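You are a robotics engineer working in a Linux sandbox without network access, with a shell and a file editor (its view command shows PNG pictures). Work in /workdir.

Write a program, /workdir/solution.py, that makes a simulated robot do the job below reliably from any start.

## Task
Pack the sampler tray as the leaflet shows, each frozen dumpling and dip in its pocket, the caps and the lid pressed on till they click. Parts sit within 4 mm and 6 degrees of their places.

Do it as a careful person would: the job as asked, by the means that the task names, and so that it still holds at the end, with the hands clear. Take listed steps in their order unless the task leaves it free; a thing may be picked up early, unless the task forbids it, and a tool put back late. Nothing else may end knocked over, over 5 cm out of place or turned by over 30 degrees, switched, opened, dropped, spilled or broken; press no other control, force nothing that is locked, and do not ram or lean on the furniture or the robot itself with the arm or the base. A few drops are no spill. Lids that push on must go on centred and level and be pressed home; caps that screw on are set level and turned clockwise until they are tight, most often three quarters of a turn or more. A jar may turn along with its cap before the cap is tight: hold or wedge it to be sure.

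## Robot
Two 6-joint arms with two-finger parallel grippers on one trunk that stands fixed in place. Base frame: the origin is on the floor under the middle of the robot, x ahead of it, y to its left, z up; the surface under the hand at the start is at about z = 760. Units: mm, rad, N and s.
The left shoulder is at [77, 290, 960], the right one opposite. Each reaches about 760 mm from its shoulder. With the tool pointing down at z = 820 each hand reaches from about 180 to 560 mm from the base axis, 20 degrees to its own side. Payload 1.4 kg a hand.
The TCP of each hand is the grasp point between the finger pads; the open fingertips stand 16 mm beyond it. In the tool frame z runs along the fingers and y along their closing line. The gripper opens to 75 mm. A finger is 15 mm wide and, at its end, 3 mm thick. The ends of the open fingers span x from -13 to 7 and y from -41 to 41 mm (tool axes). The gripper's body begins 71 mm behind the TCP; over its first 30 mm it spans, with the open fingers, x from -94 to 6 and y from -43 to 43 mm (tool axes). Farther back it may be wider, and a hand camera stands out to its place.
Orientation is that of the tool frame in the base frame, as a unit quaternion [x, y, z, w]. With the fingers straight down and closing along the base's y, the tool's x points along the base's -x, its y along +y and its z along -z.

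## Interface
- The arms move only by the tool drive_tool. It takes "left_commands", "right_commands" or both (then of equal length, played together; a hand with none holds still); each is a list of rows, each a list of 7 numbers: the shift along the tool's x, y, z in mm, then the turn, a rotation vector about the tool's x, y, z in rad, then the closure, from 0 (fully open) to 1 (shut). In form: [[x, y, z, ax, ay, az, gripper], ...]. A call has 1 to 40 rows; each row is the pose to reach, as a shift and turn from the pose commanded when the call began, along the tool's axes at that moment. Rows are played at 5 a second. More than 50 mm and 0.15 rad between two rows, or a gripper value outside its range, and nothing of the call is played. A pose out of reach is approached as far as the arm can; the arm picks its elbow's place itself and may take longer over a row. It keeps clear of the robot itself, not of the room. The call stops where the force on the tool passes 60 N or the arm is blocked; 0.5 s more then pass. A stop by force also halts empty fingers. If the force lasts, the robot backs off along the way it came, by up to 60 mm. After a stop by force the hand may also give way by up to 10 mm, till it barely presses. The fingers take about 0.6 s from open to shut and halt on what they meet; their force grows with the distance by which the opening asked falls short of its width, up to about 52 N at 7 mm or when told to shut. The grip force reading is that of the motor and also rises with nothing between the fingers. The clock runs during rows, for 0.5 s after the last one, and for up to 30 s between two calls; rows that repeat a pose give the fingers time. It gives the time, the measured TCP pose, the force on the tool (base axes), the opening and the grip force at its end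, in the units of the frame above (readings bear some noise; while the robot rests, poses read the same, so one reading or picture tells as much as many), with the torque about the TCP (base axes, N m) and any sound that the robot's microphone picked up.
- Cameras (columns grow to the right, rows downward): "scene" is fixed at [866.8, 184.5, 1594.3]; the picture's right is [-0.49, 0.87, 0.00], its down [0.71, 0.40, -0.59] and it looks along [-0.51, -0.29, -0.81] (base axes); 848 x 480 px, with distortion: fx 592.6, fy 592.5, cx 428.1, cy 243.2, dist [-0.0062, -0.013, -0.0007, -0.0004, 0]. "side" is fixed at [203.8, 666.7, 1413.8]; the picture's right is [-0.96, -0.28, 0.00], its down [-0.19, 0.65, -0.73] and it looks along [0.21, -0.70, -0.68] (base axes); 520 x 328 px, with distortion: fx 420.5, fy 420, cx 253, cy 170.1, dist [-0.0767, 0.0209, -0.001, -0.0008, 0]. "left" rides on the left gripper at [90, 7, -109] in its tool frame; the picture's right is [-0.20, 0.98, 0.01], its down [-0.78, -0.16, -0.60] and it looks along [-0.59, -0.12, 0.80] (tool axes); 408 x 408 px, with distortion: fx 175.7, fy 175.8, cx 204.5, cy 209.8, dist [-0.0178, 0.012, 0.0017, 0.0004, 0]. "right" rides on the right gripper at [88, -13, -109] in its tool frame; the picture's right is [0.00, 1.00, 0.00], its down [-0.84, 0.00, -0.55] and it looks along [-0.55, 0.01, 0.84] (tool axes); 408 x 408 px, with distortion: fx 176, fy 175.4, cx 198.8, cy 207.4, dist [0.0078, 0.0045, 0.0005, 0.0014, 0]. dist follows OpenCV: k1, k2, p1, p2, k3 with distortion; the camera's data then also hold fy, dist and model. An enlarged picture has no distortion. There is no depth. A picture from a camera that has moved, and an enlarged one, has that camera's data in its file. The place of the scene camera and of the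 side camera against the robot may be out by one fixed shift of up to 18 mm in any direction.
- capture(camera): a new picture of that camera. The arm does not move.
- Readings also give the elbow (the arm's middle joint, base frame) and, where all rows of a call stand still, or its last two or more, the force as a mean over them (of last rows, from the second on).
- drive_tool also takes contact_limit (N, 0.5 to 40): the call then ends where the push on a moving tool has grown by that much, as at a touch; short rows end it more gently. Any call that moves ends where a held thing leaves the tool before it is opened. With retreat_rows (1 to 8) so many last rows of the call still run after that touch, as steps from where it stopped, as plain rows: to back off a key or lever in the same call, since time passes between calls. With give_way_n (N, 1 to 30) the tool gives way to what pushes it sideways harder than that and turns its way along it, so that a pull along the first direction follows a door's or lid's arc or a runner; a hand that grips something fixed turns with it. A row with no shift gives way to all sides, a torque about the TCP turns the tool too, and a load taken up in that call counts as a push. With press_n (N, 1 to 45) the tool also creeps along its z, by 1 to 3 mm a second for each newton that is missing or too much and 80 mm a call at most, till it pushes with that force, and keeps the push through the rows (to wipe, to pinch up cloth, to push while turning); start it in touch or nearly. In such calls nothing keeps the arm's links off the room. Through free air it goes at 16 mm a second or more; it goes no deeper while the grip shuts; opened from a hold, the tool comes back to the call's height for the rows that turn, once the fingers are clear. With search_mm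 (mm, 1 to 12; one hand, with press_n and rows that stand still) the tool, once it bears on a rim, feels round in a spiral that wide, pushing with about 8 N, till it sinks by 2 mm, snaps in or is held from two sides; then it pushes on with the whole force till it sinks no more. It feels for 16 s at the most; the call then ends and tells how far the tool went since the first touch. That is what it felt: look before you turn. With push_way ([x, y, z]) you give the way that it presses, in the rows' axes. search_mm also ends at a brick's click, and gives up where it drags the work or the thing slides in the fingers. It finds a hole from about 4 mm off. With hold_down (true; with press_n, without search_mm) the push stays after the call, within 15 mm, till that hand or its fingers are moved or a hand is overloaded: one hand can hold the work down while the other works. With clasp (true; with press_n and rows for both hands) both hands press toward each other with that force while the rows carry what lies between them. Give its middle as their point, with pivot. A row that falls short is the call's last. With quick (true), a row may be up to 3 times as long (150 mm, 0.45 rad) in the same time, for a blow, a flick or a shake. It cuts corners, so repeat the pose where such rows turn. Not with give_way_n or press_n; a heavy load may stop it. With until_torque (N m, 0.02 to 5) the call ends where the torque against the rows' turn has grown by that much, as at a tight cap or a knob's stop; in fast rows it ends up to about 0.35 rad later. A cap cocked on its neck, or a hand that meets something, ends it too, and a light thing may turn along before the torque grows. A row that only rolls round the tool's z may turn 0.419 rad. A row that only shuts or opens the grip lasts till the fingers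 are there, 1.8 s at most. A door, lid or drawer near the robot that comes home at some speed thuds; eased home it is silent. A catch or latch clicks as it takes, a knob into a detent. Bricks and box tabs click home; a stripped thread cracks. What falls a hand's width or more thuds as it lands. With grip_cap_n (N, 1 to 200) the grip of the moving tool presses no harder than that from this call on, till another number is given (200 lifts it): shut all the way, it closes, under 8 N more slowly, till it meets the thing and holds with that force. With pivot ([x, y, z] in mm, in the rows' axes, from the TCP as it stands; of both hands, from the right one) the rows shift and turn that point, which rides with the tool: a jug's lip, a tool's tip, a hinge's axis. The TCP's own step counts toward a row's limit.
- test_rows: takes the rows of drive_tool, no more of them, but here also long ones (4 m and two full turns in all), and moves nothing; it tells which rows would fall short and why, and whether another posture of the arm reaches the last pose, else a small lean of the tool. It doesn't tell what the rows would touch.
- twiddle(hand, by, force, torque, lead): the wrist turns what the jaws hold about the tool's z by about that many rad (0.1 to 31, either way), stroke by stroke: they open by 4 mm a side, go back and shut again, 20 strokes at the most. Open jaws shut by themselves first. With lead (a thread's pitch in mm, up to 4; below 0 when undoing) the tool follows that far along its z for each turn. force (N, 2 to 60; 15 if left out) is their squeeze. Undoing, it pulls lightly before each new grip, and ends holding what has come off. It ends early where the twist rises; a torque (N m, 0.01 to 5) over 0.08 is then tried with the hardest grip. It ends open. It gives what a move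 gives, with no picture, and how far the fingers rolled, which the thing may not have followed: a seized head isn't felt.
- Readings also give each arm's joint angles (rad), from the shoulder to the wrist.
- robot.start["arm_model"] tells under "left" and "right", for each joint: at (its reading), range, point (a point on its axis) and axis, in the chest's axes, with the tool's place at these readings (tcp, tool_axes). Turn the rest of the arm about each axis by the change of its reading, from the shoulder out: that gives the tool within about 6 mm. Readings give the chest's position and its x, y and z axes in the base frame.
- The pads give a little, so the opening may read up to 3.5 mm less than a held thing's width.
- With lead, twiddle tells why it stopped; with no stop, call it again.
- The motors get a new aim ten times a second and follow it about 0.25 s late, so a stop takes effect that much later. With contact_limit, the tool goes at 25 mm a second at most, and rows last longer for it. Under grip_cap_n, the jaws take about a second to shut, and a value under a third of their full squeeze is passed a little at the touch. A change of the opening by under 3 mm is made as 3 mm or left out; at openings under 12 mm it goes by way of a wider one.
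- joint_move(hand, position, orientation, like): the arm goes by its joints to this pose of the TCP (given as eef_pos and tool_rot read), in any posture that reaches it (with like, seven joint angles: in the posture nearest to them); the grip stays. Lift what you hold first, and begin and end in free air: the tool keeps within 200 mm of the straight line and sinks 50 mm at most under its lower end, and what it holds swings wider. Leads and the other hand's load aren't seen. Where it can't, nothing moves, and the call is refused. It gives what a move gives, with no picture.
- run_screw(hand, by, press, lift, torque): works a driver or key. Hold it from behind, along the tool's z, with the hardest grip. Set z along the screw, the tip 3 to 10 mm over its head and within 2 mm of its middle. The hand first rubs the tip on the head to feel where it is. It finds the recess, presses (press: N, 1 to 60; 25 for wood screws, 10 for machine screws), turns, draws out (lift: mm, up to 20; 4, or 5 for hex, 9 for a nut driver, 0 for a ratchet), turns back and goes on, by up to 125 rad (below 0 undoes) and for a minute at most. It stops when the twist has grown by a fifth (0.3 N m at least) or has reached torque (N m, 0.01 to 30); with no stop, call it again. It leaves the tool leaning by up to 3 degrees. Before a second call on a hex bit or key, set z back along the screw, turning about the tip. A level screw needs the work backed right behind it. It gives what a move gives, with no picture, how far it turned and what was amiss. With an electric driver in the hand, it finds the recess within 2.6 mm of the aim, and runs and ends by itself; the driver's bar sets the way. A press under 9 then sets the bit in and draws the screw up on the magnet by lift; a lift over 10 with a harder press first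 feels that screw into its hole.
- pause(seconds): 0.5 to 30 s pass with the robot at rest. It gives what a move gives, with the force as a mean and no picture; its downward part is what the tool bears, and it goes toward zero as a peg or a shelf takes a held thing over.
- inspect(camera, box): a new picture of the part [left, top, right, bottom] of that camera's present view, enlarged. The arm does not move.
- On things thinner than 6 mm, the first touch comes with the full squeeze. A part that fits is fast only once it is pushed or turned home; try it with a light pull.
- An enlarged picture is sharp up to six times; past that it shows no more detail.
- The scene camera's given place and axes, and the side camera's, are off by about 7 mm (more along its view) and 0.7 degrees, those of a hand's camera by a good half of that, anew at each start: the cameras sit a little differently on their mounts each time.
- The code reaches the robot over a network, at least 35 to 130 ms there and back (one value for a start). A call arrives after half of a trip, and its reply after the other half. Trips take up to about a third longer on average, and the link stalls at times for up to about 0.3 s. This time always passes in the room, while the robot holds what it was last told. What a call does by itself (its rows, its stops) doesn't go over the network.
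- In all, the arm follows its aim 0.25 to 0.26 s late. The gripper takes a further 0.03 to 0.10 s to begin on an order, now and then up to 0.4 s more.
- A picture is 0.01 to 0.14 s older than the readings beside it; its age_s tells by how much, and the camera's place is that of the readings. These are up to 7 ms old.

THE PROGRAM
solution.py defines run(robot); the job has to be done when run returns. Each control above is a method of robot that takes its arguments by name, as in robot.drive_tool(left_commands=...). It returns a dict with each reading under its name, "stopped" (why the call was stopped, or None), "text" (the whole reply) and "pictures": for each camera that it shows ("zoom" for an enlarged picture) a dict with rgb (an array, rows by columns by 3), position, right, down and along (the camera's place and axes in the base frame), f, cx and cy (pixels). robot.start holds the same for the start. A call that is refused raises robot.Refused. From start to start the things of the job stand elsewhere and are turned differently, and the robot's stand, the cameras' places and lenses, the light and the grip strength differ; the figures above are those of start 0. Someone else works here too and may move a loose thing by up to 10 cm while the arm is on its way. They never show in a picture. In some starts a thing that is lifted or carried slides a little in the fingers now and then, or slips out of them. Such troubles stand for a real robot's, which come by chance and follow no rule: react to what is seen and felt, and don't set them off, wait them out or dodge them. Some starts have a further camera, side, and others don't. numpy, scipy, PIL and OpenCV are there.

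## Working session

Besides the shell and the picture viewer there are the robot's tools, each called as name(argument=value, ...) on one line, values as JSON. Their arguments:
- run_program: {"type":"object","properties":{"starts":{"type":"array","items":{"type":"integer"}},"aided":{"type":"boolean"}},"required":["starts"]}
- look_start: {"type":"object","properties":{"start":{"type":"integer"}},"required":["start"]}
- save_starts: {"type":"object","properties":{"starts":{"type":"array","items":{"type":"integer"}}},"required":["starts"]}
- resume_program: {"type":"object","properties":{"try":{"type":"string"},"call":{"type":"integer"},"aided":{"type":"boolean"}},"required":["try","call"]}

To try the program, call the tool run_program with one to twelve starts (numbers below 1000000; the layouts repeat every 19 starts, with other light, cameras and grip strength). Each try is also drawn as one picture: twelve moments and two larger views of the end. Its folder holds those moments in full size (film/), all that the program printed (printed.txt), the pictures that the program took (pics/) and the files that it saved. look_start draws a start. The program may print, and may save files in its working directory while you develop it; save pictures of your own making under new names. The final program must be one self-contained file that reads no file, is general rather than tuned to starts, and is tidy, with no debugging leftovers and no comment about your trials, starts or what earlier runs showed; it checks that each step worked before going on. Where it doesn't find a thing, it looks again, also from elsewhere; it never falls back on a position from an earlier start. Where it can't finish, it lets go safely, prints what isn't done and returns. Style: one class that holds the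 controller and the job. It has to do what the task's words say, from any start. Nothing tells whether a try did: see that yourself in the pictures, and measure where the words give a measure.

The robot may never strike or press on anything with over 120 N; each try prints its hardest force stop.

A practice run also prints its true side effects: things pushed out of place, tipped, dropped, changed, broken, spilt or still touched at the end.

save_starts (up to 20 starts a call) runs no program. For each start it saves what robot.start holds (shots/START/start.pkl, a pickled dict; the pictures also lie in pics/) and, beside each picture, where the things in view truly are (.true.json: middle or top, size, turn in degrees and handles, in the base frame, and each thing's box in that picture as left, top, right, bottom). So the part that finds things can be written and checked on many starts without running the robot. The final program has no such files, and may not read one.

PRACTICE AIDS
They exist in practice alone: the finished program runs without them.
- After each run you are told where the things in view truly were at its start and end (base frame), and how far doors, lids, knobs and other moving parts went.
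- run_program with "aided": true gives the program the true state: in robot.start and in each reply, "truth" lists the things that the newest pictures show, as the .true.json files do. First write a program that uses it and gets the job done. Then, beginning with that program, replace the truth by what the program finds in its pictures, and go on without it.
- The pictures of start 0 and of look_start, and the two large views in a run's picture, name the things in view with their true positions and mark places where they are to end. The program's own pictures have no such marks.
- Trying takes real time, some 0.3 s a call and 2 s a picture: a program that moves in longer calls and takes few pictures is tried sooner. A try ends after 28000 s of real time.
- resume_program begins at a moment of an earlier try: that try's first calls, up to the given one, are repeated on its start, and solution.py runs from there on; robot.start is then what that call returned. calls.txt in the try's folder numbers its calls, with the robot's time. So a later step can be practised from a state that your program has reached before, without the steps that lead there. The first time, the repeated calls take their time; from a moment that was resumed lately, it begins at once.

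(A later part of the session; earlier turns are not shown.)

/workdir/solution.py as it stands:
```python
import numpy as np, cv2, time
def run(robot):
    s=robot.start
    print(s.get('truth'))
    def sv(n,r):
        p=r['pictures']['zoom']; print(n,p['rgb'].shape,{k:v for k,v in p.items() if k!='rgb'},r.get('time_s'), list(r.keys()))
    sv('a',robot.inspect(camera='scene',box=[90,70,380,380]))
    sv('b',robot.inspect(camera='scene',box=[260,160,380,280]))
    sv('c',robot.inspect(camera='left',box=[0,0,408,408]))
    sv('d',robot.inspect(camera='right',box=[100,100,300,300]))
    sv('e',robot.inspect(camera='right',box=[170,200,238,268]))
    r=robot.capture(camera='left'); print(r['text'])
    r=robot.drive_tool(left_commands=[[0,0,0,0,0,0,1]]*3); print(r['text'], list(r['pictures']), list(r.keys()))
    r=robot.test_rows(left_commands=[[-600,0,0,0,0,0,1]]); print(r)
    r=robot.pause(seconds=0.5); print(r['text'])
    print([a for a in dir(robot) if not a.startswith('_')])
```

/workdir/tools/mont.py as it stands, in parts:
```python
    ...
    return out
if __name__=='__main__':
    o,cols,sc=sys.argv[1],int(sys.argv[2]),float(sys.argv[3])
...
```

View /workdir/view/a.png

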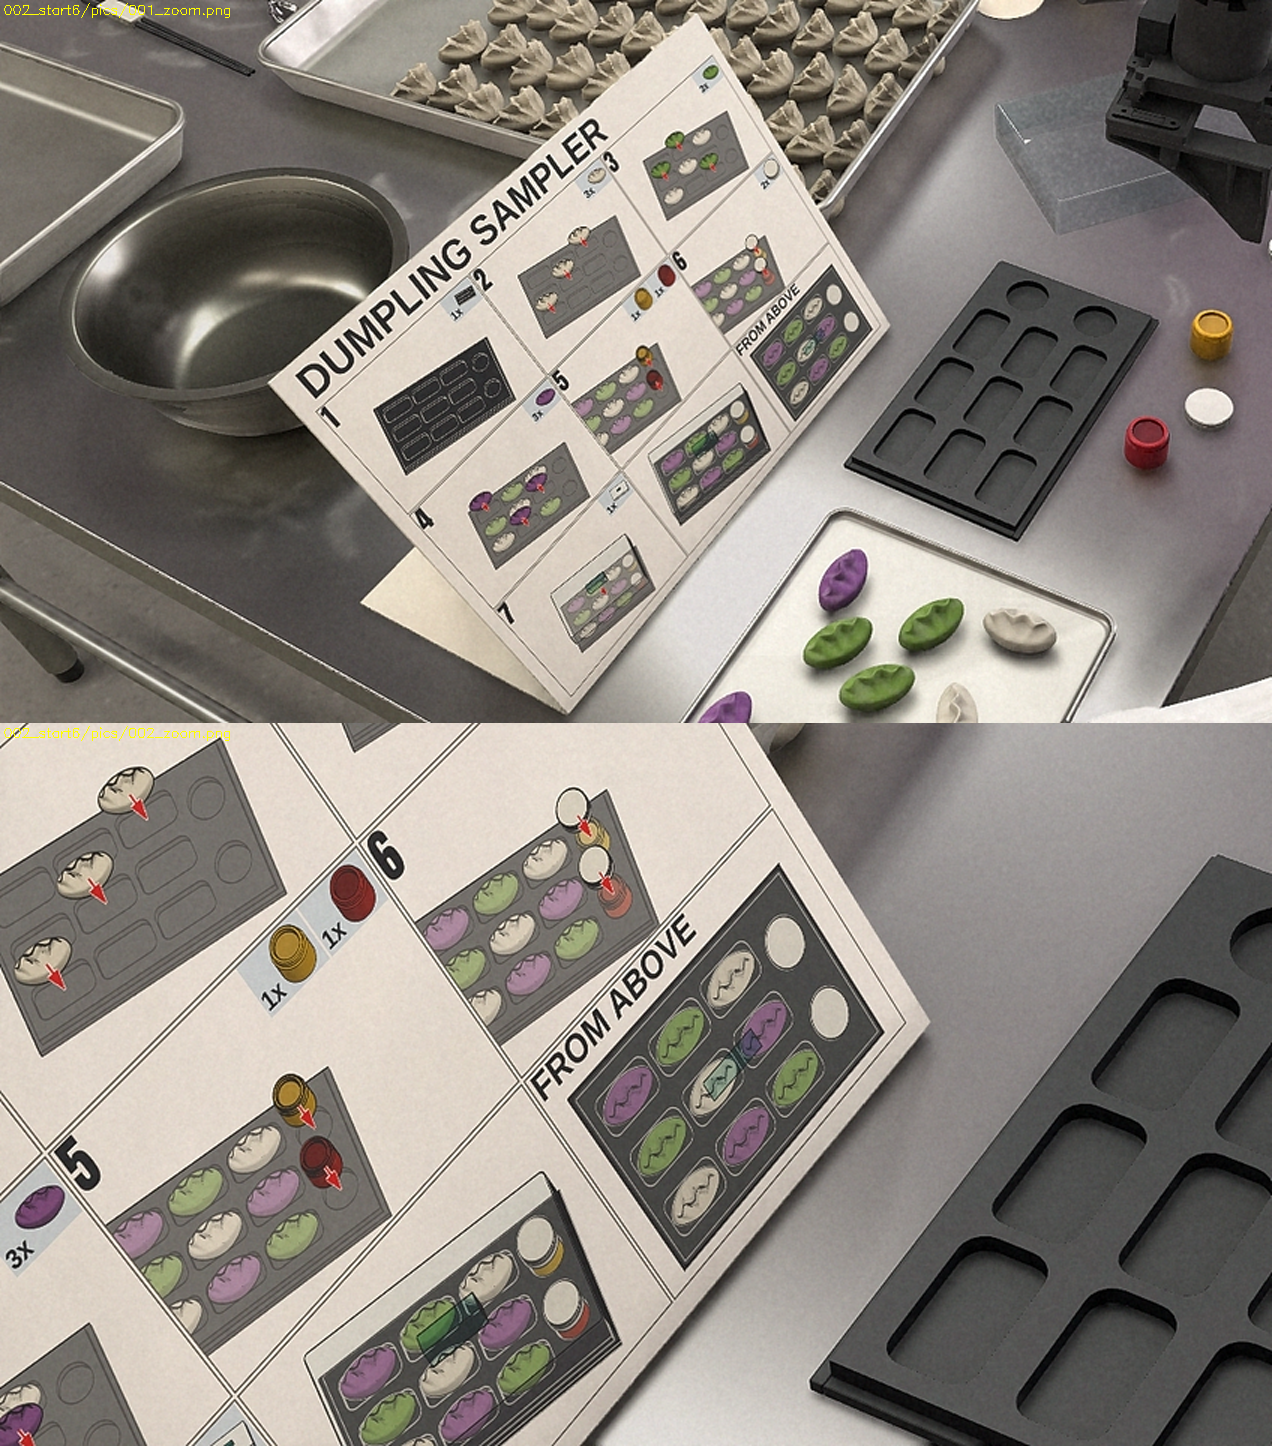

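View /workdir/view/b.png

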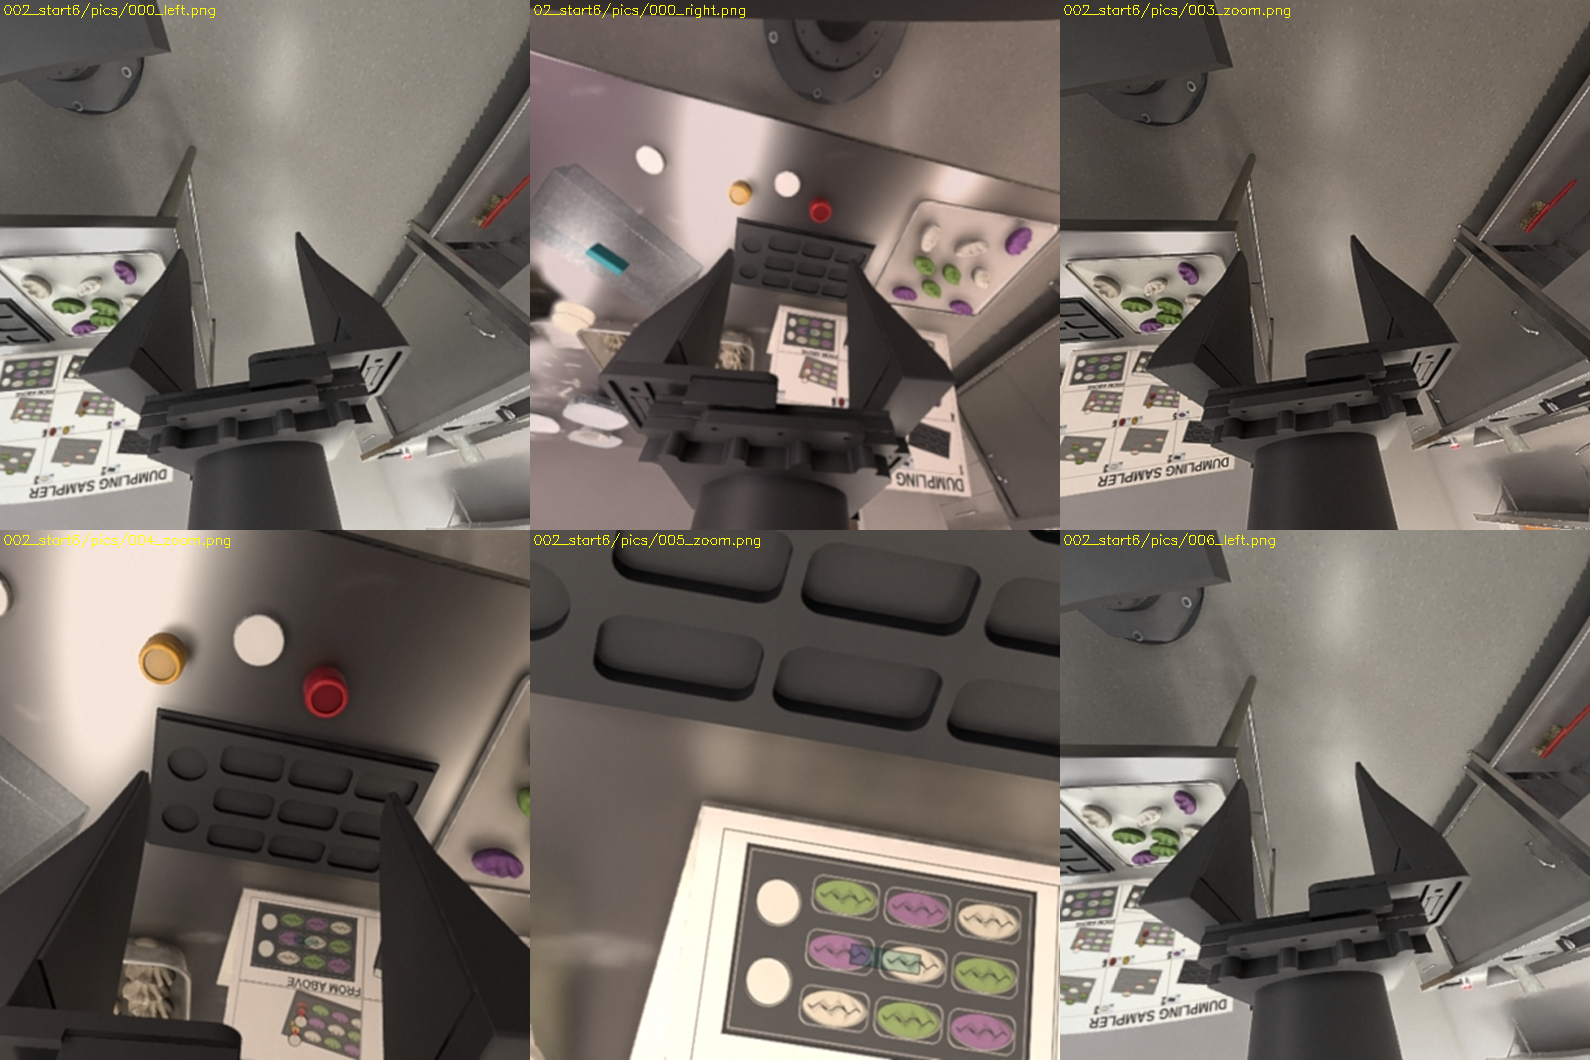

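```bash
cd /workdir
cat > tools/kin0.py <<'E'
import pickle, numpy as np
from scipy.spatial.transform import Rotation as Rot
np.set_printoptions(precision=3,suppress=True)
for s in (0,1,5,14):
  d=pickle.load(open(f'shots/{s}/start.pkl','rb'))
  print(d['chest position'],d['chest axes'])
  for h in ('left','right'):
    m=d['arm_model'][h]
    at=np.array(m['at']);P=np.array(m['point']);A=np.array(m['axis'])
    q=np.array([0,0,0,np.pi/2,np.pi/2,np.pi/2,0])
    T=np.eye(4);out=[]
    for i in range(7):
        if i==2: continue
        out.append((T[:3,:3]@P[i]+T[:3,3],T[:3,:3]@A[i]))
        R=Rot.from_rotvec(A[i]/np.linalg.norm(A[i])*(q[i]-at[i])).as_matrix()
        M=np.eye(4);M[:3,:3]=R;M[:3,3]=P[i]-R@P[i];T=T@M
    if s in (0,):
        for o in out: print(h,*o)
    print(h,T[:3,:3]@m['tcp']+T[:3,3],(T[:3,:3]@np.array(m['tool_axes']).T).ravel())
for s in range(20):
  d=pickle.load(open(f'shots/{s}/start.pkl','rb'))
  o=[]
  for h in ('left','right'):
    R=Rot.from_quat(d[h+'_tool_rot']).as_matrix();p=d['pictures'][h]
    o+=[np.round(R.T@(p['position']-d[h+'_eef_pos'])),np.round(R.T@p['along'],2),p['f'],p['rgb'].shape[0]]
  print(s,*o,d['pictures']['scene']['f'],d['pictures']['side']['position'])
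E
python3 tools/kin0.py
```

```text
[-0.0, -0.1, 960.0] [[1.0, -0.0004, 0.0], [0.0004, 1.0, 0.0], [0.0, 0.0, 1.0]]
left [ 60.  300.  -40.9] [ 0.  0. -1.]
left [ 79.97  299.938   0.   ] [0. 1. 0.]
left [ 80.006 300.037 263.977] [ 0.  1. -0.]
left [324.986 299.916 324.073] [ 0.  1. -0.]
left [364.445 299.976 250.046] [ 1. -0.  0.]
left [324.962 300.016 214.766] [-0.  0.  1.]
left [281.022 299.968  83.703] [-1.  0.  0.  0.  1. -0. -0. -0. -1.]
right [  60.  -300.   -40.9] [0. 0. 1.]
right [  80.026 -299.995    0.   ] [0. 1. 0.]
right [  80.049 -299.982  263.98 ] [ 0.  1. -0.]
right [ 325.014 -300.023  323.993] [ 0.  1. -0.]
right [ 364.524 -300.002  249.947] [-1.  0.  0.]
right [ 325.002 -299.961  214.686] [-0. -0. -1.]
right [ 281.045 -300.029   83.631] [-1. -0. -0. -0.  1. -0.  0. -0. -1.]
[0.1, 0.0, 960.0] [[1.0, -0.0002, 0.0], [0.0002, 1.0, 0.0], [0.0, 0.0, 1.0]]
left [281.012 299.966  83.722] [-1. -0. -0. -0.  1.  0.  0.  0. -1.]
right [ 281.052 -300.019   83.709] [-1. -0. -0. -0.  1. -0.  0. -0. -1.]
[-0.0, 0.0, 960.1] [[1.0, -0.0001, 0.0], [0.0001, 1.0, 0.0], [0.0, 0.0, 1.0]]
left [281.009 299.987  83.678] [-1. -0. -0. -0.  1.  0. -0. -0. -1.]
right [ 281.049 -300.078   83.718] [-1. -0.  0. -0.  1.  0.  0. -0. -1.]
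[-0.0, -0.0, 959.9] [[1.0, 0.0, 0.0], [0.0, 1.0, 0.0], [0.0, 0.0, 1.0]]
left [281.046 300.041  83.688] [-1.  0. -0.  0.  1.  0.  0.  0. -1.]
right [ 281.027 -299.965   83.722] [-1. -0.  0. -0.  1. -0. -0. -0. -1.]
0 [  88.    6. -110.] [-0.59 -0.12  0.8 ] 175.7 408 [  88.  -12. -109.] [-0.55  0.01  0.84] 176.0 408 592.6 [ 203.8  666.7 1413.8]
1 [  85.    4. -107.] [-0.63 -0.06  0.77] 198.8 408 [  82.  -13. -107.] [-0.59  0.07  0.8 ] 192.0 408 449.0 [ 145.3 -130.6 1819.3]
2 [  84.   10. -110.] [-0.65 -0.04  0.76] 173.3 408 [  89.   -3. -107.] [-0.6 -0.   0.8] 167.6 408 652.1 [   24.7 -1073.2  1162.4]
3 [ 72.   1. -96.] [-0.58 -0.03  0.81] 194.7 408 [  80.  -13. -106.] [-0.66  0.11  0.74] 179.5 408 663.3 [ 123.9 -196.6 1843.9]
4 [  83.    9. -109.] [-0.6  -0.12  0.79] 167.4 408 [  82.   -6. -107.] [-0.64  0.02  0.77] 189.5 408 599.6 [  16.3 -238.3 1873.5]
5 [  80.    3. -106.] [-0.62 -0.05  0.78] 185.8 408 [  89.  -12. -107.] [-0.57  0.1   0.81] 171.6 408 473.6 [ 215.9 -275.  1797.3]
6 [  82.   11. -105.] [-0.66  0.    0.76] 163.9 408 [  86.   -3. -107.] [-0.56  0.01  0.83] 177.8 408 656.7 [   3.9  190.5 2188.4]
7 [  78.   11. -107.] [-0.67 -0.04  0.74] 163.3 408 [  83.   -6. -103.] [-0.64  0.06  0.76] 172.1 408 620.7 [ 611.4 -235.7 1887.2]
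8 [  85.    9. -108.] [-0.64 -0.11  0.76] 164.1 408 [  89.   -3. -108.] [-0.61  0.12  0.78] 180.0 408 497.0 [ 193.2 -269.  1804.4]
9 [  81.   13. -107.] [-0.58 -0.06  0.81] 185.0 408 [  79.   -7. -106.] [-0.66  0.07  0.75] 173.0 408 656.7 [ 162.2 -198.  1936.5]
10 [  75.   11. -105.] [-0.67 -0.08  0.74] 184.2 408 [  85.   -9. -105.] [-0.58  0.08  0.81] 197.5 408 519.1 [ 135.1  116.3 1862.2]
11 [  78.   13. -105.] [-0.54 -0.08  0.84] 178.1 408 [  80.   -5. -107.] [-0.65  0.08  0.76] 155.1 408 669.9 [   3.8 -241.5 1908.6]
12 [  82.    9. -108.] [-0.54 -0.04  0.84] 154.7 408 [  87.  -12. -106.] [-0.61  0.02  0.79] 161.7 408 643.8 [  32.5   88.2 2182.3]
13 [  85.   13. -107.] [-0.64 -0.02  0.77] 171.6 408 [  86.   -1. -109.] [-0.57  0.12  0.82] 194.9 408 615.0 [-627.1 1443.8 2193.8]
14 [  77.   12. -108.] [-0.64 -0.12  0.76] 201.9 408 [  81.  -12. -107.] [-0.55  0.07  0.83] 185.6 408 690.2 [-155.8 -927.1 1191.3]
15 [  80.    1. -105.] [-0.58 -0.12  0.81] 176.2 408 [  86.  -10. -105.] [-0.57  0.04  0.82] 190.9 408 643.8 [ 671.9  -10.1 1893.9]
16 [  80.    8. -105.] [-0.66 -0.02  0.75] 168.5 408 [  88.  -12. -108.] [-0.64  0.04  0.77] 190.5 408 683.4 [ -25.3  140.7 2206.2]
17 [  83.   14. -109.] [-0.55 -0.02  0.83] 180.3 408 [  80.   -1. -105.] [-0.61  0.11  0.78] 185.3 408 457.9 [  -89.2 -1150.3  1383.4]
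18 [  81.    7. -106.] [-0.64 -0.03  0.77] 193.8 408 [  79.  -10. -105.] [-0.6   0.13  0.79] 187.6 408 669.9 [ 355.   799.8 1763.9]
19 [  83.    3. -105.] [-0.66 -0.09  0.74] 202.2 408 [  82.   -1. -107.] [-0.58 -0.01  0.82] 210.0 408 676.6 [ 629.5 -112.9 1804.3]
```

```bash
cd /workdir && mkdir -p dev && cat > dev/base.py <<'E'
import numpy as np, cv2, pickle
from scipy.spatial.transform import Rotation as Rot
SIDE={'left':1.0,'right':-1.0}
LO=np.array([-2.58309,-1.53589,0.03491,-1.53589,0.03491,-2.05949]);HI=np.array([3.01942,2.05949,3.05433,1.53589,3.10669,2.05949])
def pose(R=np.eye(3),p=(0,0,0)):
    T=np.eye(4);T[:3,:3]=R;T[:3,3]=p;return T
def rv(v): return Rot.from_rotvec(v).as_matrix()
def inv(T): return pose(T[:3,:3].T,-T[:3,:3].T@T[:3,3])
def logr(R): return Rot.from_matrix(R).as_rotvec()
def Rx(a): c,s=np.cos(a),np.sin(a);return np.array([[1,0,0],[0,c,-s],[0,s,c]])
def Ry(a): c,s=np.cos(a),np.sin(a);return np.array([[c,0,s],[0,1,0],[-s,0,c]])
def Rz(a): c,s=np.cos(a),np.sin(a);return np.array([[c,-s,0],[s,c,0],[0,0,1]])
DOWN=np.diag([-1.,1,-1])
def fk(h,q,frames=False):
    s=SIDE[h]
    F=[pose(Rz(-s*q[0]),(60,300*s,960))]
    F.append(F[-1]@pose(Ry(q[1]),(20,0,0)))
    F.append(F[-1]@pose(Ry(q[2]-np.pi/2),(0,0,264)))
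    F.append(F[-1]@pose(Ry(q[3]-np.pi/2),(245,0,60)))
    F.append(F[-1]@pose(Rx(s*(q[4]-np.pi/2)),(0,0,-74.04)))
    F.append(F[-1]@pose(Rz(s*q[5]),(0,0,0)))
    T=F[-1]@pose(DOWN,(-43.96,0,-166.3))
    return (T,F) if frames else T
def ik(h,T):
    s=SIDE[h];R=T[:3,:3]@DOWN
    W=T[:3,3]-R@np.array([-43.96,0,-166.3])-np.array([60,300*s,960])
    a=np.arctan2(W[1],W[0]);M=Rz(-a)@R
    pitch=np.arctan2(M[0,2],M[2,2]);side=np.arcsin(-M[1,2]);roll=np.arctan2(M[1,0],M[1,1])
    r=np.hypot(W[0],W[1])-20+74.04*np.sin(pitch);z=W[2]+74.04*np.cos(pitch)
    L=np.hypot(245,60);c=(r*r+z*z-264**2-L*L)/(2*264*L)
    if abs(c)>1: return None
    b=np.arccos(c);q2=np.arctan2(r,z)-np.arctan2(L*np.sin(b),264+L*c);q3=b+np.arctan2(60,245)
    return np.array([-s*a,q2,q3,pitch-q2-q3+np.pi,np.pi/2+s*side,s*roll])
def ok(h,T,m=0.05,bend=0.3):
    q=ik(h,T)
    return q is not None and (q>LO+m).all() and (q<HI-m).all() and q[2]>0.24+bend
def tool(p,yaw,pitch=0,lean=0):
    """yaw: heading the camera looks along; pitch>0 tips the fingers that way."""
    return pose(Rz(yaw)@Rx(lean)@Ry(-pitch)@DOWN,p)
def campose(p): return pose(np.array([p['right'],p['down'],p['along']]).T,p['position'])
def project(p,X,T=None):
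    T=campose(p) if T is None else T
    c=(np.asarray(X,float)-T[:3,3])@T[:3,:3]
    return np.stack([p['f']*c[...,0]/c[...,2]+p['cx'],p['f']*c[...,1]/c[...,2]+p['cy']],-1)
class Base:
    def __init__(s,robot):
        s.robot=robot;s.r=robot.start;s.log=[]
        s.cmd={h:s.read(h) for h in SIDE};s.grip={h:0.0 for h in SIDE}
        s.cam=robot.start['pictures']
        s.mount={h:inv(s.read(h))@campose(s.cam[h]) for h in SIDE}
        s.truth=robot.start.get('truth')
    def read(s,h): return pose(Rot.from_quat(s.r[h+'_tool_rot']).as_matrix(),s.r[h+'_eef_pos'])
    def q(s,h): return np.delete(s.r[h+'_joint angles'],2)
    def drive(s,h,poses,grip=None,**kw):
        if grip is not None: s.grip[h]=grip
        for i in range(0,len(poses),40):
            rows=[]
            for T in poses[i:i+40]:
                D=inv(s.cmd[h])@T;rows.append([*map(float,D[:3,3]),*map(float,logr(D[:3,:3])),float(s.grip[h])])
            s.r=s.robot.drive_tool(**{h+'_commands':rows},**kw);s.cmd[h]=T
            s.log.append(dict(kind='move',h=h,cmd=T,r={k:v for k,v in s.r.items() if k!='pictures'}))
            if s.r['stopped']: print('STOPPED',s.r['stopped']);s.cmd[h]=s.read(h);break
        return s.r
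    def line(s,h,T,step=35,turn=0.12,joint=False):
        A=s.cmd[h];w=logr(A[:3,:3].T@T[:3,:3]);d=T[:3,3]-A[:3,3]
        n=max(1,int(np.ceil(max(np.linalg.norm(d)/step,np.linalg.norm(w)/turn))))
        if joint:
            qa,qb=ik(h,A),ik(h,T)
            if qa is None: qa=s.q(h)
            while True:
                P=[A]+[fk(h,qa+(qb-qa)*k/n) for k in range(1,n+1)]
                if n>100 or all(np.linalg.norm(a[:3,3]-b[:3,3])<step*1.1 and np.linalg.norm(logr(a[:3,:3].T@b[:3,:3]))<turn*1.1 for a,b in zip(P,P[1:])): return P[1:]
                n+=1
        return [pose(A[:3,:3]@rv(w*k/n),A[:3,3]+d*k/n) for k in range(1,n+1)]
    def go(s,h,T,**kw): return s.drive(h,s.line(h,T,joint=True),**kw)
    def zoom(s,c,X,margin=0,tag=None):
        p=s.cam[c];T=s.read(c)@s.mount[c] if c in SIDE else None
        uv=project(p,X,T);H,W=p['rgb'].shape[:2]
        a=np.clip(uv.min(0)-margin,0,[W-20,H-20]);b=np.clip(uv.max(0)+margin,a+19,[W,H])
        return s.box(c,[*a,*b],tag)
    def box(s,c,box,tag=None):
        r=s.robot.inspect(camera=c,box=[int(v) for v in box]);z=r['pictures']['zoom']
        s.log.append(dict(kind='pic',c=c,pic=z,tag=tag,truth=r.get('truth'),r={k:v for k,v in s.r.items() if k not in('pictures','truth')}))
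        return z
    def thing(s,name): return [t for t in s.truth if name in t['name']]
    def save(s): pickle.dump(dict(log=s.log,start=s.robot.start),open('log.pkl','wb'))
E
cat > tools/reach.py <<'E'
import sys,json;sys.path.insert(0,'dev')
from base import *
def truth(s):
    T={}
    for c in ('scene','left','right','side'):
        for t in json.load(open(f'shots/{s}/pics/000_{c}.true.json'))['things']:
            if 'tilt' in t: T[(t['name'],tuple(t['centre']))]=t
    return list(T.values())
if __name__=='__main__':
  d=pickle.load(open('shots/0/start.pkl','rb'))
  for h in SIDE:
    q=np.delete(d['arm_model'][h]['at'],2);print(fk(h,q)[:3,3],d[h+'_eef_pos'],np.abs(ik(h,fk(h,q))-q).max())
  tilts=sorted([(p,l) for p in range(-10,41,5) for l in range(-30,31,5)],key=lambda t:np.hypot(t[0]*.6,t[1]))
  def feas(h,p,yaw,z=0):
    return {t for t in tilts for k in (0,1) if all(ok(h,tool((p[0],p[1],p[2]+dz),yaw+k*np.pi,*np.radians(t))) for dz in (0,40))}
  def best(S): 
    for t in tilts:
        if t in S: return t
  for s in range(19):
    T=truth(s);tr=T[[t['name'] for t in T].index('black sampler tray')];y=np.radians(tr['yaw']);k=tr['size'][0]/248
    P=[np.array(tr['centre'])+Rz(y)@np.array([a*k,b*k,12]) for a in(-86,-24,38) for b in(-45,0,45)]
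    FP=[{h:feas(h,p,y) for h in SIDE} for p in P]
    D=[t for t in T if t['name'].endswith('dumpling')]
    FD=[{h:feas(h,t['centre'],np.radians(t['yaw'])) for h in SIDE} for t in D]
    f=lambda b:'--' if b is None else ('0' if b==(0,0) else '%d/%d'%b)
    print(s,'pock',' '.join(f(best(F['left']))+'|'+f(best(F['right'])) for F in FP))
    print('   dump',' '.join(f(best(F['left']))+'|'+f(best(F['right'])) for F in FD))
    l=[t for t in T if 'lid' in t['name']][0]
    a=feas('right',np.array(l['centre'])+[0,0,20],np.radians(l['yaw']));b=feas('right',np.array(tr['centre'])+[0,0,50],y)
    print('   lid',best(a),best(b),best(a&b),'nolean',best({t for t in a if t[1]==0}),best({t for t in b if t[1]==0}))
E
python3 tools/reach.py
```

```text
[305.39693693 140.43663008 974.86081564] [305.3, 140.1, 974.8] 4.440892098500626e-16
[265.31770578 -71.06064654 974.42835828] [265.4, -71.2, 974.3] 6.661338147750939e-16
0 pock 0|0 0|0 5/0|5/-5 0|0 5/0|0 10/5|0 10/0|0 15/5|0 20/10|0
   dump 0|0/-25 0|-10/-15 0|20/-5 0|-5/-25 0|15/-5 0|5/0 0|-- 0|-- 0|0/-15
   lid (0, 0) (0, 0) (0, 0) nolean (0, 0) (0, 0)
1 pock 0|20/-10 0|25/-15 -5/0|-10/25 0|0 5/5|0/10 20/5|-5/20 10/5|0 20/5|0/5 20/15|0/15
   dump 0|-- 0|-- 0|40/-20 0|-- 0|-- 0|35/-15 0|-- 0|-- 0|--
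   lid (15, 0) (0, 10) (20, -10) nolean (15, 0) None
2 pock 10/5|0 20/5|0 30/10|0 25/5|0 30/10|0 40/15|0 40/5|0 40/20|0 40/30|0
   dump 0|20/5 0|10/5 0|35/-15 0|-5/15 0|0 0|5/0 0|0 0|20/-10 0/5|5/0
   lid (0, 0) (0, 0) (0, 0) nolean (0, 0) (0, 0)
3 pock 5/5|0 15/5|-5/-5 25/10|-10/5 20/5|0 25/10|0 25/20|-5/0 30/10|0 35/15|0 35/25|0
   dump 0|0 0|-- 0|20/-5 0|0/-20 0|5/0 0|5/-5 0|25/-10 0|-5/20 0|15/-5
   lid (0, 0) (0, 0) (0, 0) nolean (0, 0) (0, 0)
4 pock 5/5|0 10/5|0 15/5|0 20/5|0 25/0|0 30/0|0 35/0|0 35/10|0 40/10|0
   dump 0|15/-5 0|35/0 0|20/5 0|20/5 0|5/0 0|0 0|0 0|0 0|0
   lid (20, 5) (0, 0) (20, 5) nolean (25, 0) (0, 0)
5 pock 0|0/-10 0|0/-20 0|0/-30 0|0/-10 5/0|0/-20 5/0|0/-30 15/0|0/-10 15/5|0/-20 20/0|0/-30
   dump 0|-- 0|40/-5 0|-- 0|25/5 0|-- 0|35/30 0|-- 0|-- 0|-10/20
   lid (30, 10) (0, -20) (20, 20) nolean (40, 0) None
6 pock 0|0 -5/0|5/-5 -5/-10|15/-5 10/5|0 20/10|0 -10/-15|5/0 20/10|0 25/15|0 35/20|0
   dump 0|20/-15 0|-- 0|10/5 0|40/0 0|35/5 0|25/0 0|-- 0|35/20 0|35/-5
   lid (0, 0) (0, 0) (0, 0) nolean (0, 0) (0, 0)
7 pock 15/5|0 20/10|0 25/15|-5/10 25/10|0 35/10|0 40/15|-10/5 35/15|0 40/20|0 --|0/5
   dump 0|-- 0|35/10 0|-5/-15 15/0|-- 0|-- 15/0|-- 0|-- 0|0/-30 15/0|40/20
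   lid (0, 0) (0, 0) (0, 0) nolean (0, 0) (0, 0)
8 pock 15/0|0 20/0|0 20/10|0 30/0|0 30/10|0 35/10|0 40/10|0 40/20|0 40/30|0
   dump 0|25/-10 0|10/0 0|20/-5 0|20/15 0|25/-30 0|20/10 0|0 0|-5/-25 0|10/0
   lid (0, 0) (0, 0) (0, 0) nolean (0, 0) (0, 0)
9 pock -10/-15|0 0/-30|0 --|-10/-5 35/20|0 40/30|0 --|0 40/30|0 --|0 --|0
   dump 20/0|35/30 0|0 0|25/0 0|40/-10 -5/0|25/-20 0|15/5 0|30/0 0|35/-5 -10/-5|15/-10
   lid (10, -5) (0, 0) (10, -5) nolean (15, 0) (0, 0)
10 pock 0|35/-15 0|40/-20 -5/0|-- 0|25/-10 0|30/-15 0/-5|40/-20 -5/0|15/-5 0|15/-15 0/-10|30/-15
   dump 0|-- 0|-- 0|-- 0|-- 0|-- 0|-- 0|-- 0|-- 0|0/-30
   lid (-5, 0) (35, -10) (40, -5) nolean (-5, 0) None
11 pock 10/5|0 20/5|0 30/10|0 20/10|0 30/10|0 40/15|0 35/10|0 40/15|0 40/30|0
   dump 0|5/0 0|10/5 0|0 0|30/0 0|30/0 0|15/0 0|25/-20 0|-10/-5 0|15/15
   lid (0, 0) (0, 0) (0, 0) nolean (0, 0) (0, 0)
12 pock -10/0|10/-5 -10/-5|20/-5 -10/-15|20/-15 20/10|0 25/15|-5/0 35/20|-5/5 30/10|0 40/15|0 35/30|0/5
   dump 20/-5|40/25 0|-- 0|40/-5 5/0|-- 15/5|-- 15/0|-- 0|25/-5 10/0|25/20 5/0|-5/-30
   lid (0, 0) (0, 0) (0, 0) nolean (0, 0) (0, 0)
13 pock 0|10/0 0|15/-5 -5/0|20/-10 0|0 -5/0|5/0 -5/-5|15/-5 5/5|0 20/5|0 20/15|5/0
   dump 0|-- 0|40/15 0|0/-15 0|-- 0|40/-20 0|-- 0|40/15 0|-- 0|30/0
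   lid (0, 0) (5, 0) (5, 0) nolean (0, 0) (5, 0)
14 pock --|0 --|0 --|0 --|0 --|0 --|0 --|0 --|0 --|0
   dump 0/-10|5/-5 0|10/-5 20/0|0 0|25/5 -5/5|40/0 0|5/0 10/5|0/5 25/-5|30/10 0/20|20/0
   lid (15, 0) (0, 0) (15, 0) nolean (15, 0) (0, 0)
15 pock 25/5|-5/0 35/10|-10/10 40/15|0/25 35/10|0 40/20|0/10 40/30|0/20 40/25|0 --|0/10 --|0/20
   dump 0|0/25 0|-- 0|-5/30 20/-5|40/20 0|-5/10 0|30/-10 0|-- 0|25/0 0|40/30
   lid (35, -5) (0, -15) (30, -15) nolean (40, 0) None
16 pock 0|0 5/0|0 10/5|0 10/0|0 15/5|0 20/10|0 20/5|0 25/10|0 35/10|0
   dump 0|30/0 0|0 0|0 0|-10/10 0|10/0 0|10/-5 0|30/0 0|5/0 0|40/-15
   lid (0, 0) (0, 0) (0, 0) nolean (0, 0) (0, 0)
17 pock 0|0 0|0 0|0/-5 0|0 0|0 0|0 5/0|0 5/5|0 15/0|0
   dump 0|0/-25 0|30/0 0|-- 0|-- 0|0/30 0|25/0 0|10/-5 0|40/-5 0|-10/10
   lid (0, 0) (0, 0) (0, 0) nolean (0, 0) (0, 0)
18 pock 0|0 5/0|0 10/5|0 10/5|0 15/5|0 25/0|0 25/0|0 25/10|0 35/5|0
   dump 0|5/-5 10/0|0/-5 0|40/-20 0|30/5 0|30/0 0|30/0 0|0 0|15/5 0|20/10
   lid (0, 0) (0, 0) (0, 0) nolean (0, 0) (0, 0)
```

```bash
cd /workdir && cat > dev/exp1.py <<'E'
def run(robot):
    b=Base(robot);rng=np.random.default_rng(1)
    tr=b.thing('black')[0];c=np.array(tr['centre']);R=Rz(np.radians(tr['yaw']))
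    C=np.array([c+R@np.array([i*125,j*75,0]) for i in(-1,1) for j in(-1,1)])
    park={h:tool((250,480*SIDE[h],1000),0.6*SIDE[h]) for h in SIDE}
    try:
        for h in SIDE: b.go(h,park[h])
        b.zoom('scene',C,15,'tray');b.zoom('side',C,10,'tray')
        for h in SIDE:
            n=0
            while n<20:
                p=np.array([rng.uniform(260,430),c[1]+SIDE[h]*rng.uniform(-40,280),rng.uniform(850,960)])
                d=c-p;yaw=np.arctan2(d[1],d[0]+40)+rng.uniform(-.6,.6)
                T=tool(p,yaw,rng.uniform(0,.5),rng.uniform(-.2,.2))
                if not ok(h,T,0.1): continue
                uv=project(b.cam[h],C,T@b.mount[h])
                if uv.min()<0 or uv[:,0].max()>408 or uv[:,1].max()>250: continue
                n+=1
                r=b.go(h,T);E=b.read(h)
                print(h,np.round(p),np.round(E[:3,3]-p,1),np.round(np.degrees(logr(E[:3,:3]@T[:3,:3].T)),1),np.round(np.degrees(b.q(h)-ik(h,T)),2),r[h+'_wrist_force'],r['time_s'])
                b.zoom(h,C,20,'tray')
            b.go(h,park[h])
        b.go('left',tool((330,60,930),0));b.go('right',tool((300,-150,930),1.4,0.9))
        L=b.read('left')[:3,3];B=L+np.array([[i,j,k] for i in(-110,110) for j in (-50,50) for k in(-30,170)])
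        b.zoom('right',B,0,'grip');b.zoom('scene',B,0,'grip')
        b.go('left',tool((330,60,930),1.2));b.zoom('right',B,0,'grip');b.zoom('scene',B,0,'grip')
        for g in(0,.3,.6,1):
            b.drive('left',[b.cmd['left']]*4,g);print(g,b.r['left_finger_gap'],b.r['left_grip_force'])
            T=b.read('left');b.zoom('left',[T[:3,3]+T[:3,:3]@[0,j,k] for j in(-50,50) for k in(-10,30)],0,'tips')
    finally: b.save()
E
cat > tools/mk.sh <<'E'
cd /workdir; cat dev/base.py dev/$1.py > solution.py
E
sh tools/mk.sh exp1
```

```text
(no output)
```

run_program(starts=[0,17], aided=true)

```text
start 0: the program ran to its end; ended at 116 s after 101 calls; force stops 0; side effects: none; picture: runs/003_start0/film.png
truly, at the start (base frame, mm): black sampler tray middle [424.0, -68.0, 766.0], turned -91.0 degrees; frozen white dumpling middle [309.0, 284.0, 779.0], turned -177.0 degrees; frozen white dumpling middle [381.0, 213.0, 779.0], turned 171.0 degrees; frozen white dumpling middle [326.0, 187.0, 779.0], turned -72.0 degrees; frozen green dumpling middle [460.0, 202.0, 779.0], turned 166.0 degrees; frozen green dumpling middle [366.0, 151.0, 779.0], turned 94.0 degrees; frozen green dumpling middle [320.0, 122.0, 779.0], turned 70.0 degrees; frozen purple dumpling middle [434.0, 308.0, 779.0], turned -1.0 degrees; frozen purple dumpling middle [381.0, 266.0, 779.0], turned 149.0 degrees; frozen purple dumpling middle [447.0, 140.0, 779.0], turned 145.0 degrees; red dip pot middle [247.0, 62.0, 774.0], turned -147.0 degrees; yellow dip pot middle [307.0, -27.0, 774.0], turned -32.0 degrees; white pot cap middle [246.0, -51.0, 765.0], turned -85.0 degrees; white pot cap middle [251.0, -149.0, 765.0], turned -86.0 degrees; clear sampler lid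 middle [375.0, -466.0, 791.0], turned -90.0 degrees; frozen dumpling tray middle [381.0, 213.0, 766.0], turned -90.0 degrees
truly, at the end (base frame, mm): black sampler tray middle [424.0, -68.0, 766.0], turned -91.0 degrees; frozen white dumpling middle [309.0, 284.0, 779.0], turned -177.0 degrees; frozen white dumpling middle [381.0, 213.0, 779.0], turned 171.0 degrees; frozen white dumpling middle [326.0, 187.0, 779.0], turned -72.0 degrees; frozen green dumpling middle [460.0, 202.0, 779.0], turned 166.0 degrees; frozen green dumpling middle [366.0, 151.0, 779.0], turned 94.0 degrees; frozen green dumpling middle [320.0, 122.0, 779.0], turned 70.0 degrees; frozen purple dumpling middle [434.0, 308.0, 779.0], turned -1.0 degrees; frozen purple dumpling middle [381.0, 266.0, 779.0], turned 149.0 degrees; frozen purple dumpling middle [447.0, 140.0, 779.0], turned 145.0 degrees; red dip pot middle [247.0, 62.0, 774.0], turned -147.0 degrees; yellow dip pot middle [307.0, -27.0, 774.0], turned -32.0 degrees; white pot cap middle [246.0, -51.0, 765.0], turned -85.0 degrees; white pot cap middle [251.0, -149.0, 765.0], turned -86.0 degrees; clear sampler lid middle [375.0, -466.0, 791.0], turned -90.0 degrees; frozen dumpling tray middle [381.0, 213.0, 766.0], turned -90.0 degrees
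.1 -0.4] [-0.13 -0.31 -0.08 -0.16 -0.4  -0.38] [-1.8, 3.2, -1.2] 52.6
right [400. -48. 860.] [-0.5  0.6  5.6] [ 0.5 -0.1  0.3] [-0.14 -0.7  -0.26  0.58 -0.55 -0.28] [-1.6, -1.1, 0.5] 61.5
right [ 424. -175.  942.] [-0.8 -0.5 -7.4] [-0.7  0.7 -0.3] [ 0.09  0.76  0.61 -0.52  0.48  0.29] [-0.3, 0.5, -2.0] 63.1
right [ 365. -108.  894.] [-0.7 -0.8 -1.6] [-0.8  1.  -0.5] [ 0.1   0.85 -0.88  1.04  0.35  0.52] [3.3, 1.1, 0.8] 64.4
right [271. -45. 873.] [0.2 0.4 0.8] [0.8 0.  0.2] [-0.21 -0.61  0.49 -0.74 -0.43 -0.51] [-0.9, -2.1, -0.7] 67.7
right [ 306. -212.  939.] [-0.2 -0.4 -1.3] [-1.   0.6 -0.2] [ 0.35  0.71 -0.46  0.47  0.75  0.5 ] [2.6, 1.5, 1.4] 70.3
right [387. -69. 939.] [ 0.7 -1.9  2.1] [ 0.7 -0.3  0.2] [-0.47 -0.79  0.68 -0.53 -0.44 -0.58] [-3.3, -3.0, -1.8] 72.0
right [ 293. -106.  904.] [ 1.3  0.3 -0.4] [-0.2  1.   0.2] [-0.38  0.97 -1.02  0.8  -0.48 -0.49] [2.3, 1.5, 0.7] 73.4
right [402. -45. 941.] [-4.8 -2.   1. ] [-0.2  0.3  0.4] [ 0.16 -0.94  0.95  0.23 -0.11 -0.21] [-1.9, -0.3, -0.6] 74.9
right [ 398. -177.  880.] [-1.7  0.  -2.7] [-0.8  0.8 -0.3] [ 0.47  0.57 -0.33  0.57  0.83  0.37] [2.8, 1.1, -0.1] 76.9
right [ 370. -117.  928.] [-1.2 -0.6  2.8] [ 0.4 -0.5  0.1] [-0.05 -0.88  0.57 -0.33 -0.23 -0.24] [-1.7, -0.8, -1.2] 78.8
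right [ 328. -140.  957.] [ 3.4  4.  -0.4] [0.9 0.1 0.2] [-0.14  0.7  -0.82 -0.41 -0.73 -0.3 ] [2.2, 0.3, 1.2] 80.0
right [276. -95. 959.] [-1.8  0.7 -1.1] [-0.3  0.9 -0.4] [-0.03  0.73 -0.58  0.92 -0.45  0.58] [1.0, 1.8, 0.7] 81.5
right [ 304. -153.  909.] [ 0.4 -1.9  0.6] [-0.1 -0.7  0.6] [-0.1  -0.75  0.64 -0.54  0.35 -0.62] [-2.4, -0.4, -0.6] 83.2
right [ 340. -284.  921.] [-1.1  0.   0.9] [-0.5  0.9 -0.1] [ 0.4   0.47 -0.77  1.15  0.74  0.21] [0.8, 0.5, 0.2] 85.8
right [ 382. -206.  897.] [-4.1 -3.  -0.6] [-0.5  0.5 -0.7] [-0.17 -0.64  0.65  0.35  0.44  0.5 ] [0.6, -0.1, -0.1] 87.3
right [ 309. -336.  879.] [ 3.3 -0.8 -1.7] [-0.5 -0.1 -0. ] [ 0.25  0.41 -0.19 -0.89  0.47  0.47] [0.4, -0.1, 0.2] 88.9
right [ 381. -259.  939.] [-2.2  2.2 -0.5] [ 0.5 -0.6  0.3] [ 0.24 -0.87  1.3  -0.95 -0.37 -0.  ] [-2.5, 0.3, -1.2] 90.4
right [ 412. -162.  879.] [-5.5 -1.   0.7] [0.2 0.4 0.2] [ 0.03 -0.88  1.23 -0.07 -0.32 -0.13] [-1.7, -1.0, 0.6] 91.8
right [ 295. -208.  936.] [ 0.2 -2.1  1. ] [-0.5  0.6 -0.4] [-0.32  0.5  -0.74  0.99  0.33  0.06] [1.5, 0.5, 0.8] 93.9
right [ 323. -133.  929.] [-2.5 -1.4  0.3] [ 0.1 -0.1  0.3] [-0.01 -0.81  0.78 -0.19 -0.11 -0.31] [-0.5, -0.9, 0.2] 96.3
0 75.0 0.0
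0.3 52.9 0.0
0.6 29.9 0.2
1 0.0 40.2

start 17: the program ran to its end; ended at 119 s after 101 calls; force stops 0; side effects: none; picture: runs/003_start17/film.png
truly, at the start (base frame, mm): black sampler tray middle [395.0, -38.0, 769.0], turned -77.0 degrees; frozen white dumpling middle [349.0, 260.0, 782.0], turned 175.0 degrees; frozen white dumpling middle [288.0, 239.0, 782.0], turned 74.0 degrees; frozen white dumpling middle [389.0, 350.0, 782.0], turned -62.0 degrees; frozen green dumpling middle [335.0, 337.0, 782.0], turned -8.0 degrees; frozen green dumpling middle [266.0, 319.0, 782.0], turned 137.0 degrees; frozen green dumpling middle [361.0, 187.0, 782.0], turned -138.0 degrees; frozen purple dumpling middle [292.0, 167.0, 782.0], turned 88.0 degrees; frozen purple dumpling middle [404.0, 245.0, 782.0], turned -112.0 degrees; frozen purple dumpling middle [416.0, 167.0, 782.0], turned -59.0 degrees; red dip pot middle [280.0, -143.0, 776.0], turned -96.0 degrees; yellow dip pot middle [252.0, 40.0, 776.0], turned 154.0 degrees; white pot cap middle [263.0, -16.0, 768.0], turned 131.0 degrees; white pot cap middle [315.0, -243.0, 768.0], turned 78.0 degrees; clear sampler lid middle [514.0, -342.0, 794.0], turned -147.0 degrees; frozen dumpling tray middle [346.0, 247.0, 768.0], turned -82.0 degrees
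truly, at the end (base frame, mm): black sampler tray middle [395.0, -38.0, 769.0], turned -77.0 degrees; frozen white dumpling middle [349.0, 260.0, 782.0], turned 175.0 degrees; frozen white dumpling middle [288.0, 239.0, 782.0], turned 74.0 degrees; frozen white dumpling middle [389.0, 350.0, 782.0], turned -62.0 degrees; frozen green dumpling middle [335.0, 337.0, 782.0], turned -8.0 degrees; frozen green dumpling middle [266.0, 319.0, 782.0], turned 137.0 degrees; frozen green dumpling middle [361.0, 187.0, 782.0], turned -138.0 degrees; frozen purple dumpling middle [292.0, 167.0, 782.0], turned 88.0 degrees; frozen purple dumpling middle [404.0, 245.0, 782.0], turned -112.0 degrees; frozen purple dumpling middle [416.0, 167.0, 782.0], turned -59.0 degrees; red dip pot middle [280.0, -143.0, 776.0], turned -96.0 degrees; yellow dip pot middle [252.0, 40.0, 776.0], turned 154.0 degrees; white pot cap middle [263.0, -16.0, 768.0], turned 131.0 degrees; white pot cap middle [315.0, -243.0, 768.0], turned 78.0 degrees; clear sampler lid middle [514.0, -342.0, 794.0], turned -147.0 degrees; frozen dumpling tray middle [346.0, 247.0, 768.0], turned -82.0 degrees
0.5 -0.5] [-0.39 -0.63  0.67  0.05 -0.57 -0.67] [-1.7, 3.1, -0.3] 52.4
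right [ 297. -131.  901.] [-2.6  0.2 -0.8] [ 0.2  1.1 -0.5] [-0.09  0.36 -0.41  0.85 -0.78  0.62] [0.1, 0.5, -0.2] 60.6
right [ 282. -122.  887.] [-2.1 -0.4 -2.7] [-0.7  1.   0.2] [ 0.03  0.86 -0.42  0.71 -0.28 -0.09] [1.8, 0.5, 0.3] 61.5
right [ 367. -195.  854.] [-0.4 -1.   1. ] [-0.4 -0.9 -0.4] [ 0.16 -0.99  1.02 -0.97  0.63  0.6 ] [-2.8, -0.2, -0.6] 63.4
right [ 307. -174.  911.] [ 0.8 -0.3 -1. ] [0.3 0.5 0.3] [-0.37  0.58 -0.3   0.29 -0.64 -0.69] [1.4, -0.2, 0.0] 65.5
right [ 424. -145.  942.] [-2.3  0.1  2.9] [ 0.1 -0.7 -0.4] [ 0.2  -1.22  1.17 -0.61  0.33  0.46] [-3.1, -1.1, -1.4] 67.0
right [271. -15. 873.] [2.3 4.3 4.7] [ 1.6 -0.4 -0.1] [-0.21 -0.77 -0.22 -0.65 -0.39 -0.37] [0.4, -0.1, 0.3] 70.2
right [ 306. -182.  939.] [-0.1 -0.9 -0.3] [-1.   0.5 -0. ] [ 0.27  0.66 -0.57  0.68  0.72  0.28] [0.1, 0.1, 0.7] 73.2
right [293. -76. 904.] [-1.7  1.5  4.7] [0.2 0.5 0.4] [ 0.08 -0.04 -1.01  1.31 -0.56 -0.11] [0.5, 1.5, 0.0] 74.6
right [ 296. -247.  881.] [-1.9 -0.9 -0.5] [-0.4  0.5 -0.2] [ 0.25  0.21 -0.06  0.42  0.43  0.3 ] [2.0, 1.0, -0.3] 77.3
right [ 290. -153.  891.] [-5.5 -3.9 -1.6] [-0.2  0.8  0.4] [-0.16 -0.81  1.03  0.4  -0.48 -0.37] [-1.2, -2.2, -0.6] 79.3
right [ 287. -139.  898.] [-0.  -1.  -0.6] [-0.2 -0.7  0.5] [ 0.17 -0.54  0.76 -0.67  0.47 -0.47] [0.1, 0.0, 0.1] 80.6
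right [ 295. -111.  910.] [ 0.4 -1.6 -0.3] [-0.2 -1.   0.7] [ 0.17 -0.69  0.72 -0.75  0.72 -0.54] [-3.1, -1.8, -0.2] 82.2
right [ 378. -265.  889.] [ 0.6 -0.1  1.6] [-0.8 -0.7 -0.3] [ 0.35 -0.75  0.49 -0.62  0.61  0.8 ] [-0.6, 0.5, 0.4] 85.3
right [ 341. -203.  892.] [ 1.5  0.5 -0.7] [0.4 1.  0.5] [-0.47  1.03 -1.03  0.99 -0.81 -0.79] [0.9, 0.0, 0.5] 86.8
right [ 398. -147.  880.] [-3.9 -2.2  1.3] [-0.8  0.1  0.3] [ 0.1  -0.76  0.49  0.63  0.57 -0.4 ] [-1.1, 0.5, 0.1] 88.8
right [370. -87. 928.] [ 0.2 -2.   3. ] [ 0.9 -0.3  0.4] [-0.48 -0.94  0.68 -0.49 -0.6  -0.71] [-2.9, -1.1, -0.6] 91.0
right [ 328. -110.  957.] [ 1.3 -0.9 -1.3] [-0.1  0.7  0.4] [-0.39  0.61 -0.5   0.21 -0.46 -0.68] [1.4, 1.9, 0.5] 92.2
right [276. -65. 959.] [-0.6 -1.2 -1.6] [-0.3  0.7 -0.6] [-0.27  0.44 -0.28  0.62 -0.32  0.46] [1.3, 0.9, 0.9] 93.5
right [ 376. -139.  896.] [-0.9 -1.1  2.3] [-0.3 -0.8 -0.4] [ 0.24 -0.99  0.83 -0.57  0.72  0.56] [-2.9, -0.5, -0.6] 95.8
right [ 304. -123.  909.] [ 0.2 -1.3 -1.9] [-0.1  0.9  0.2] [-0.35  0.69 -0.36  0.34 -0.44 -0.43] [1.6, 1.0, -0.6] 98.5
0 75.1 0.0
0.3 52.9 0.1
0.6 30.0 0.1
1 0.0 38.6
```

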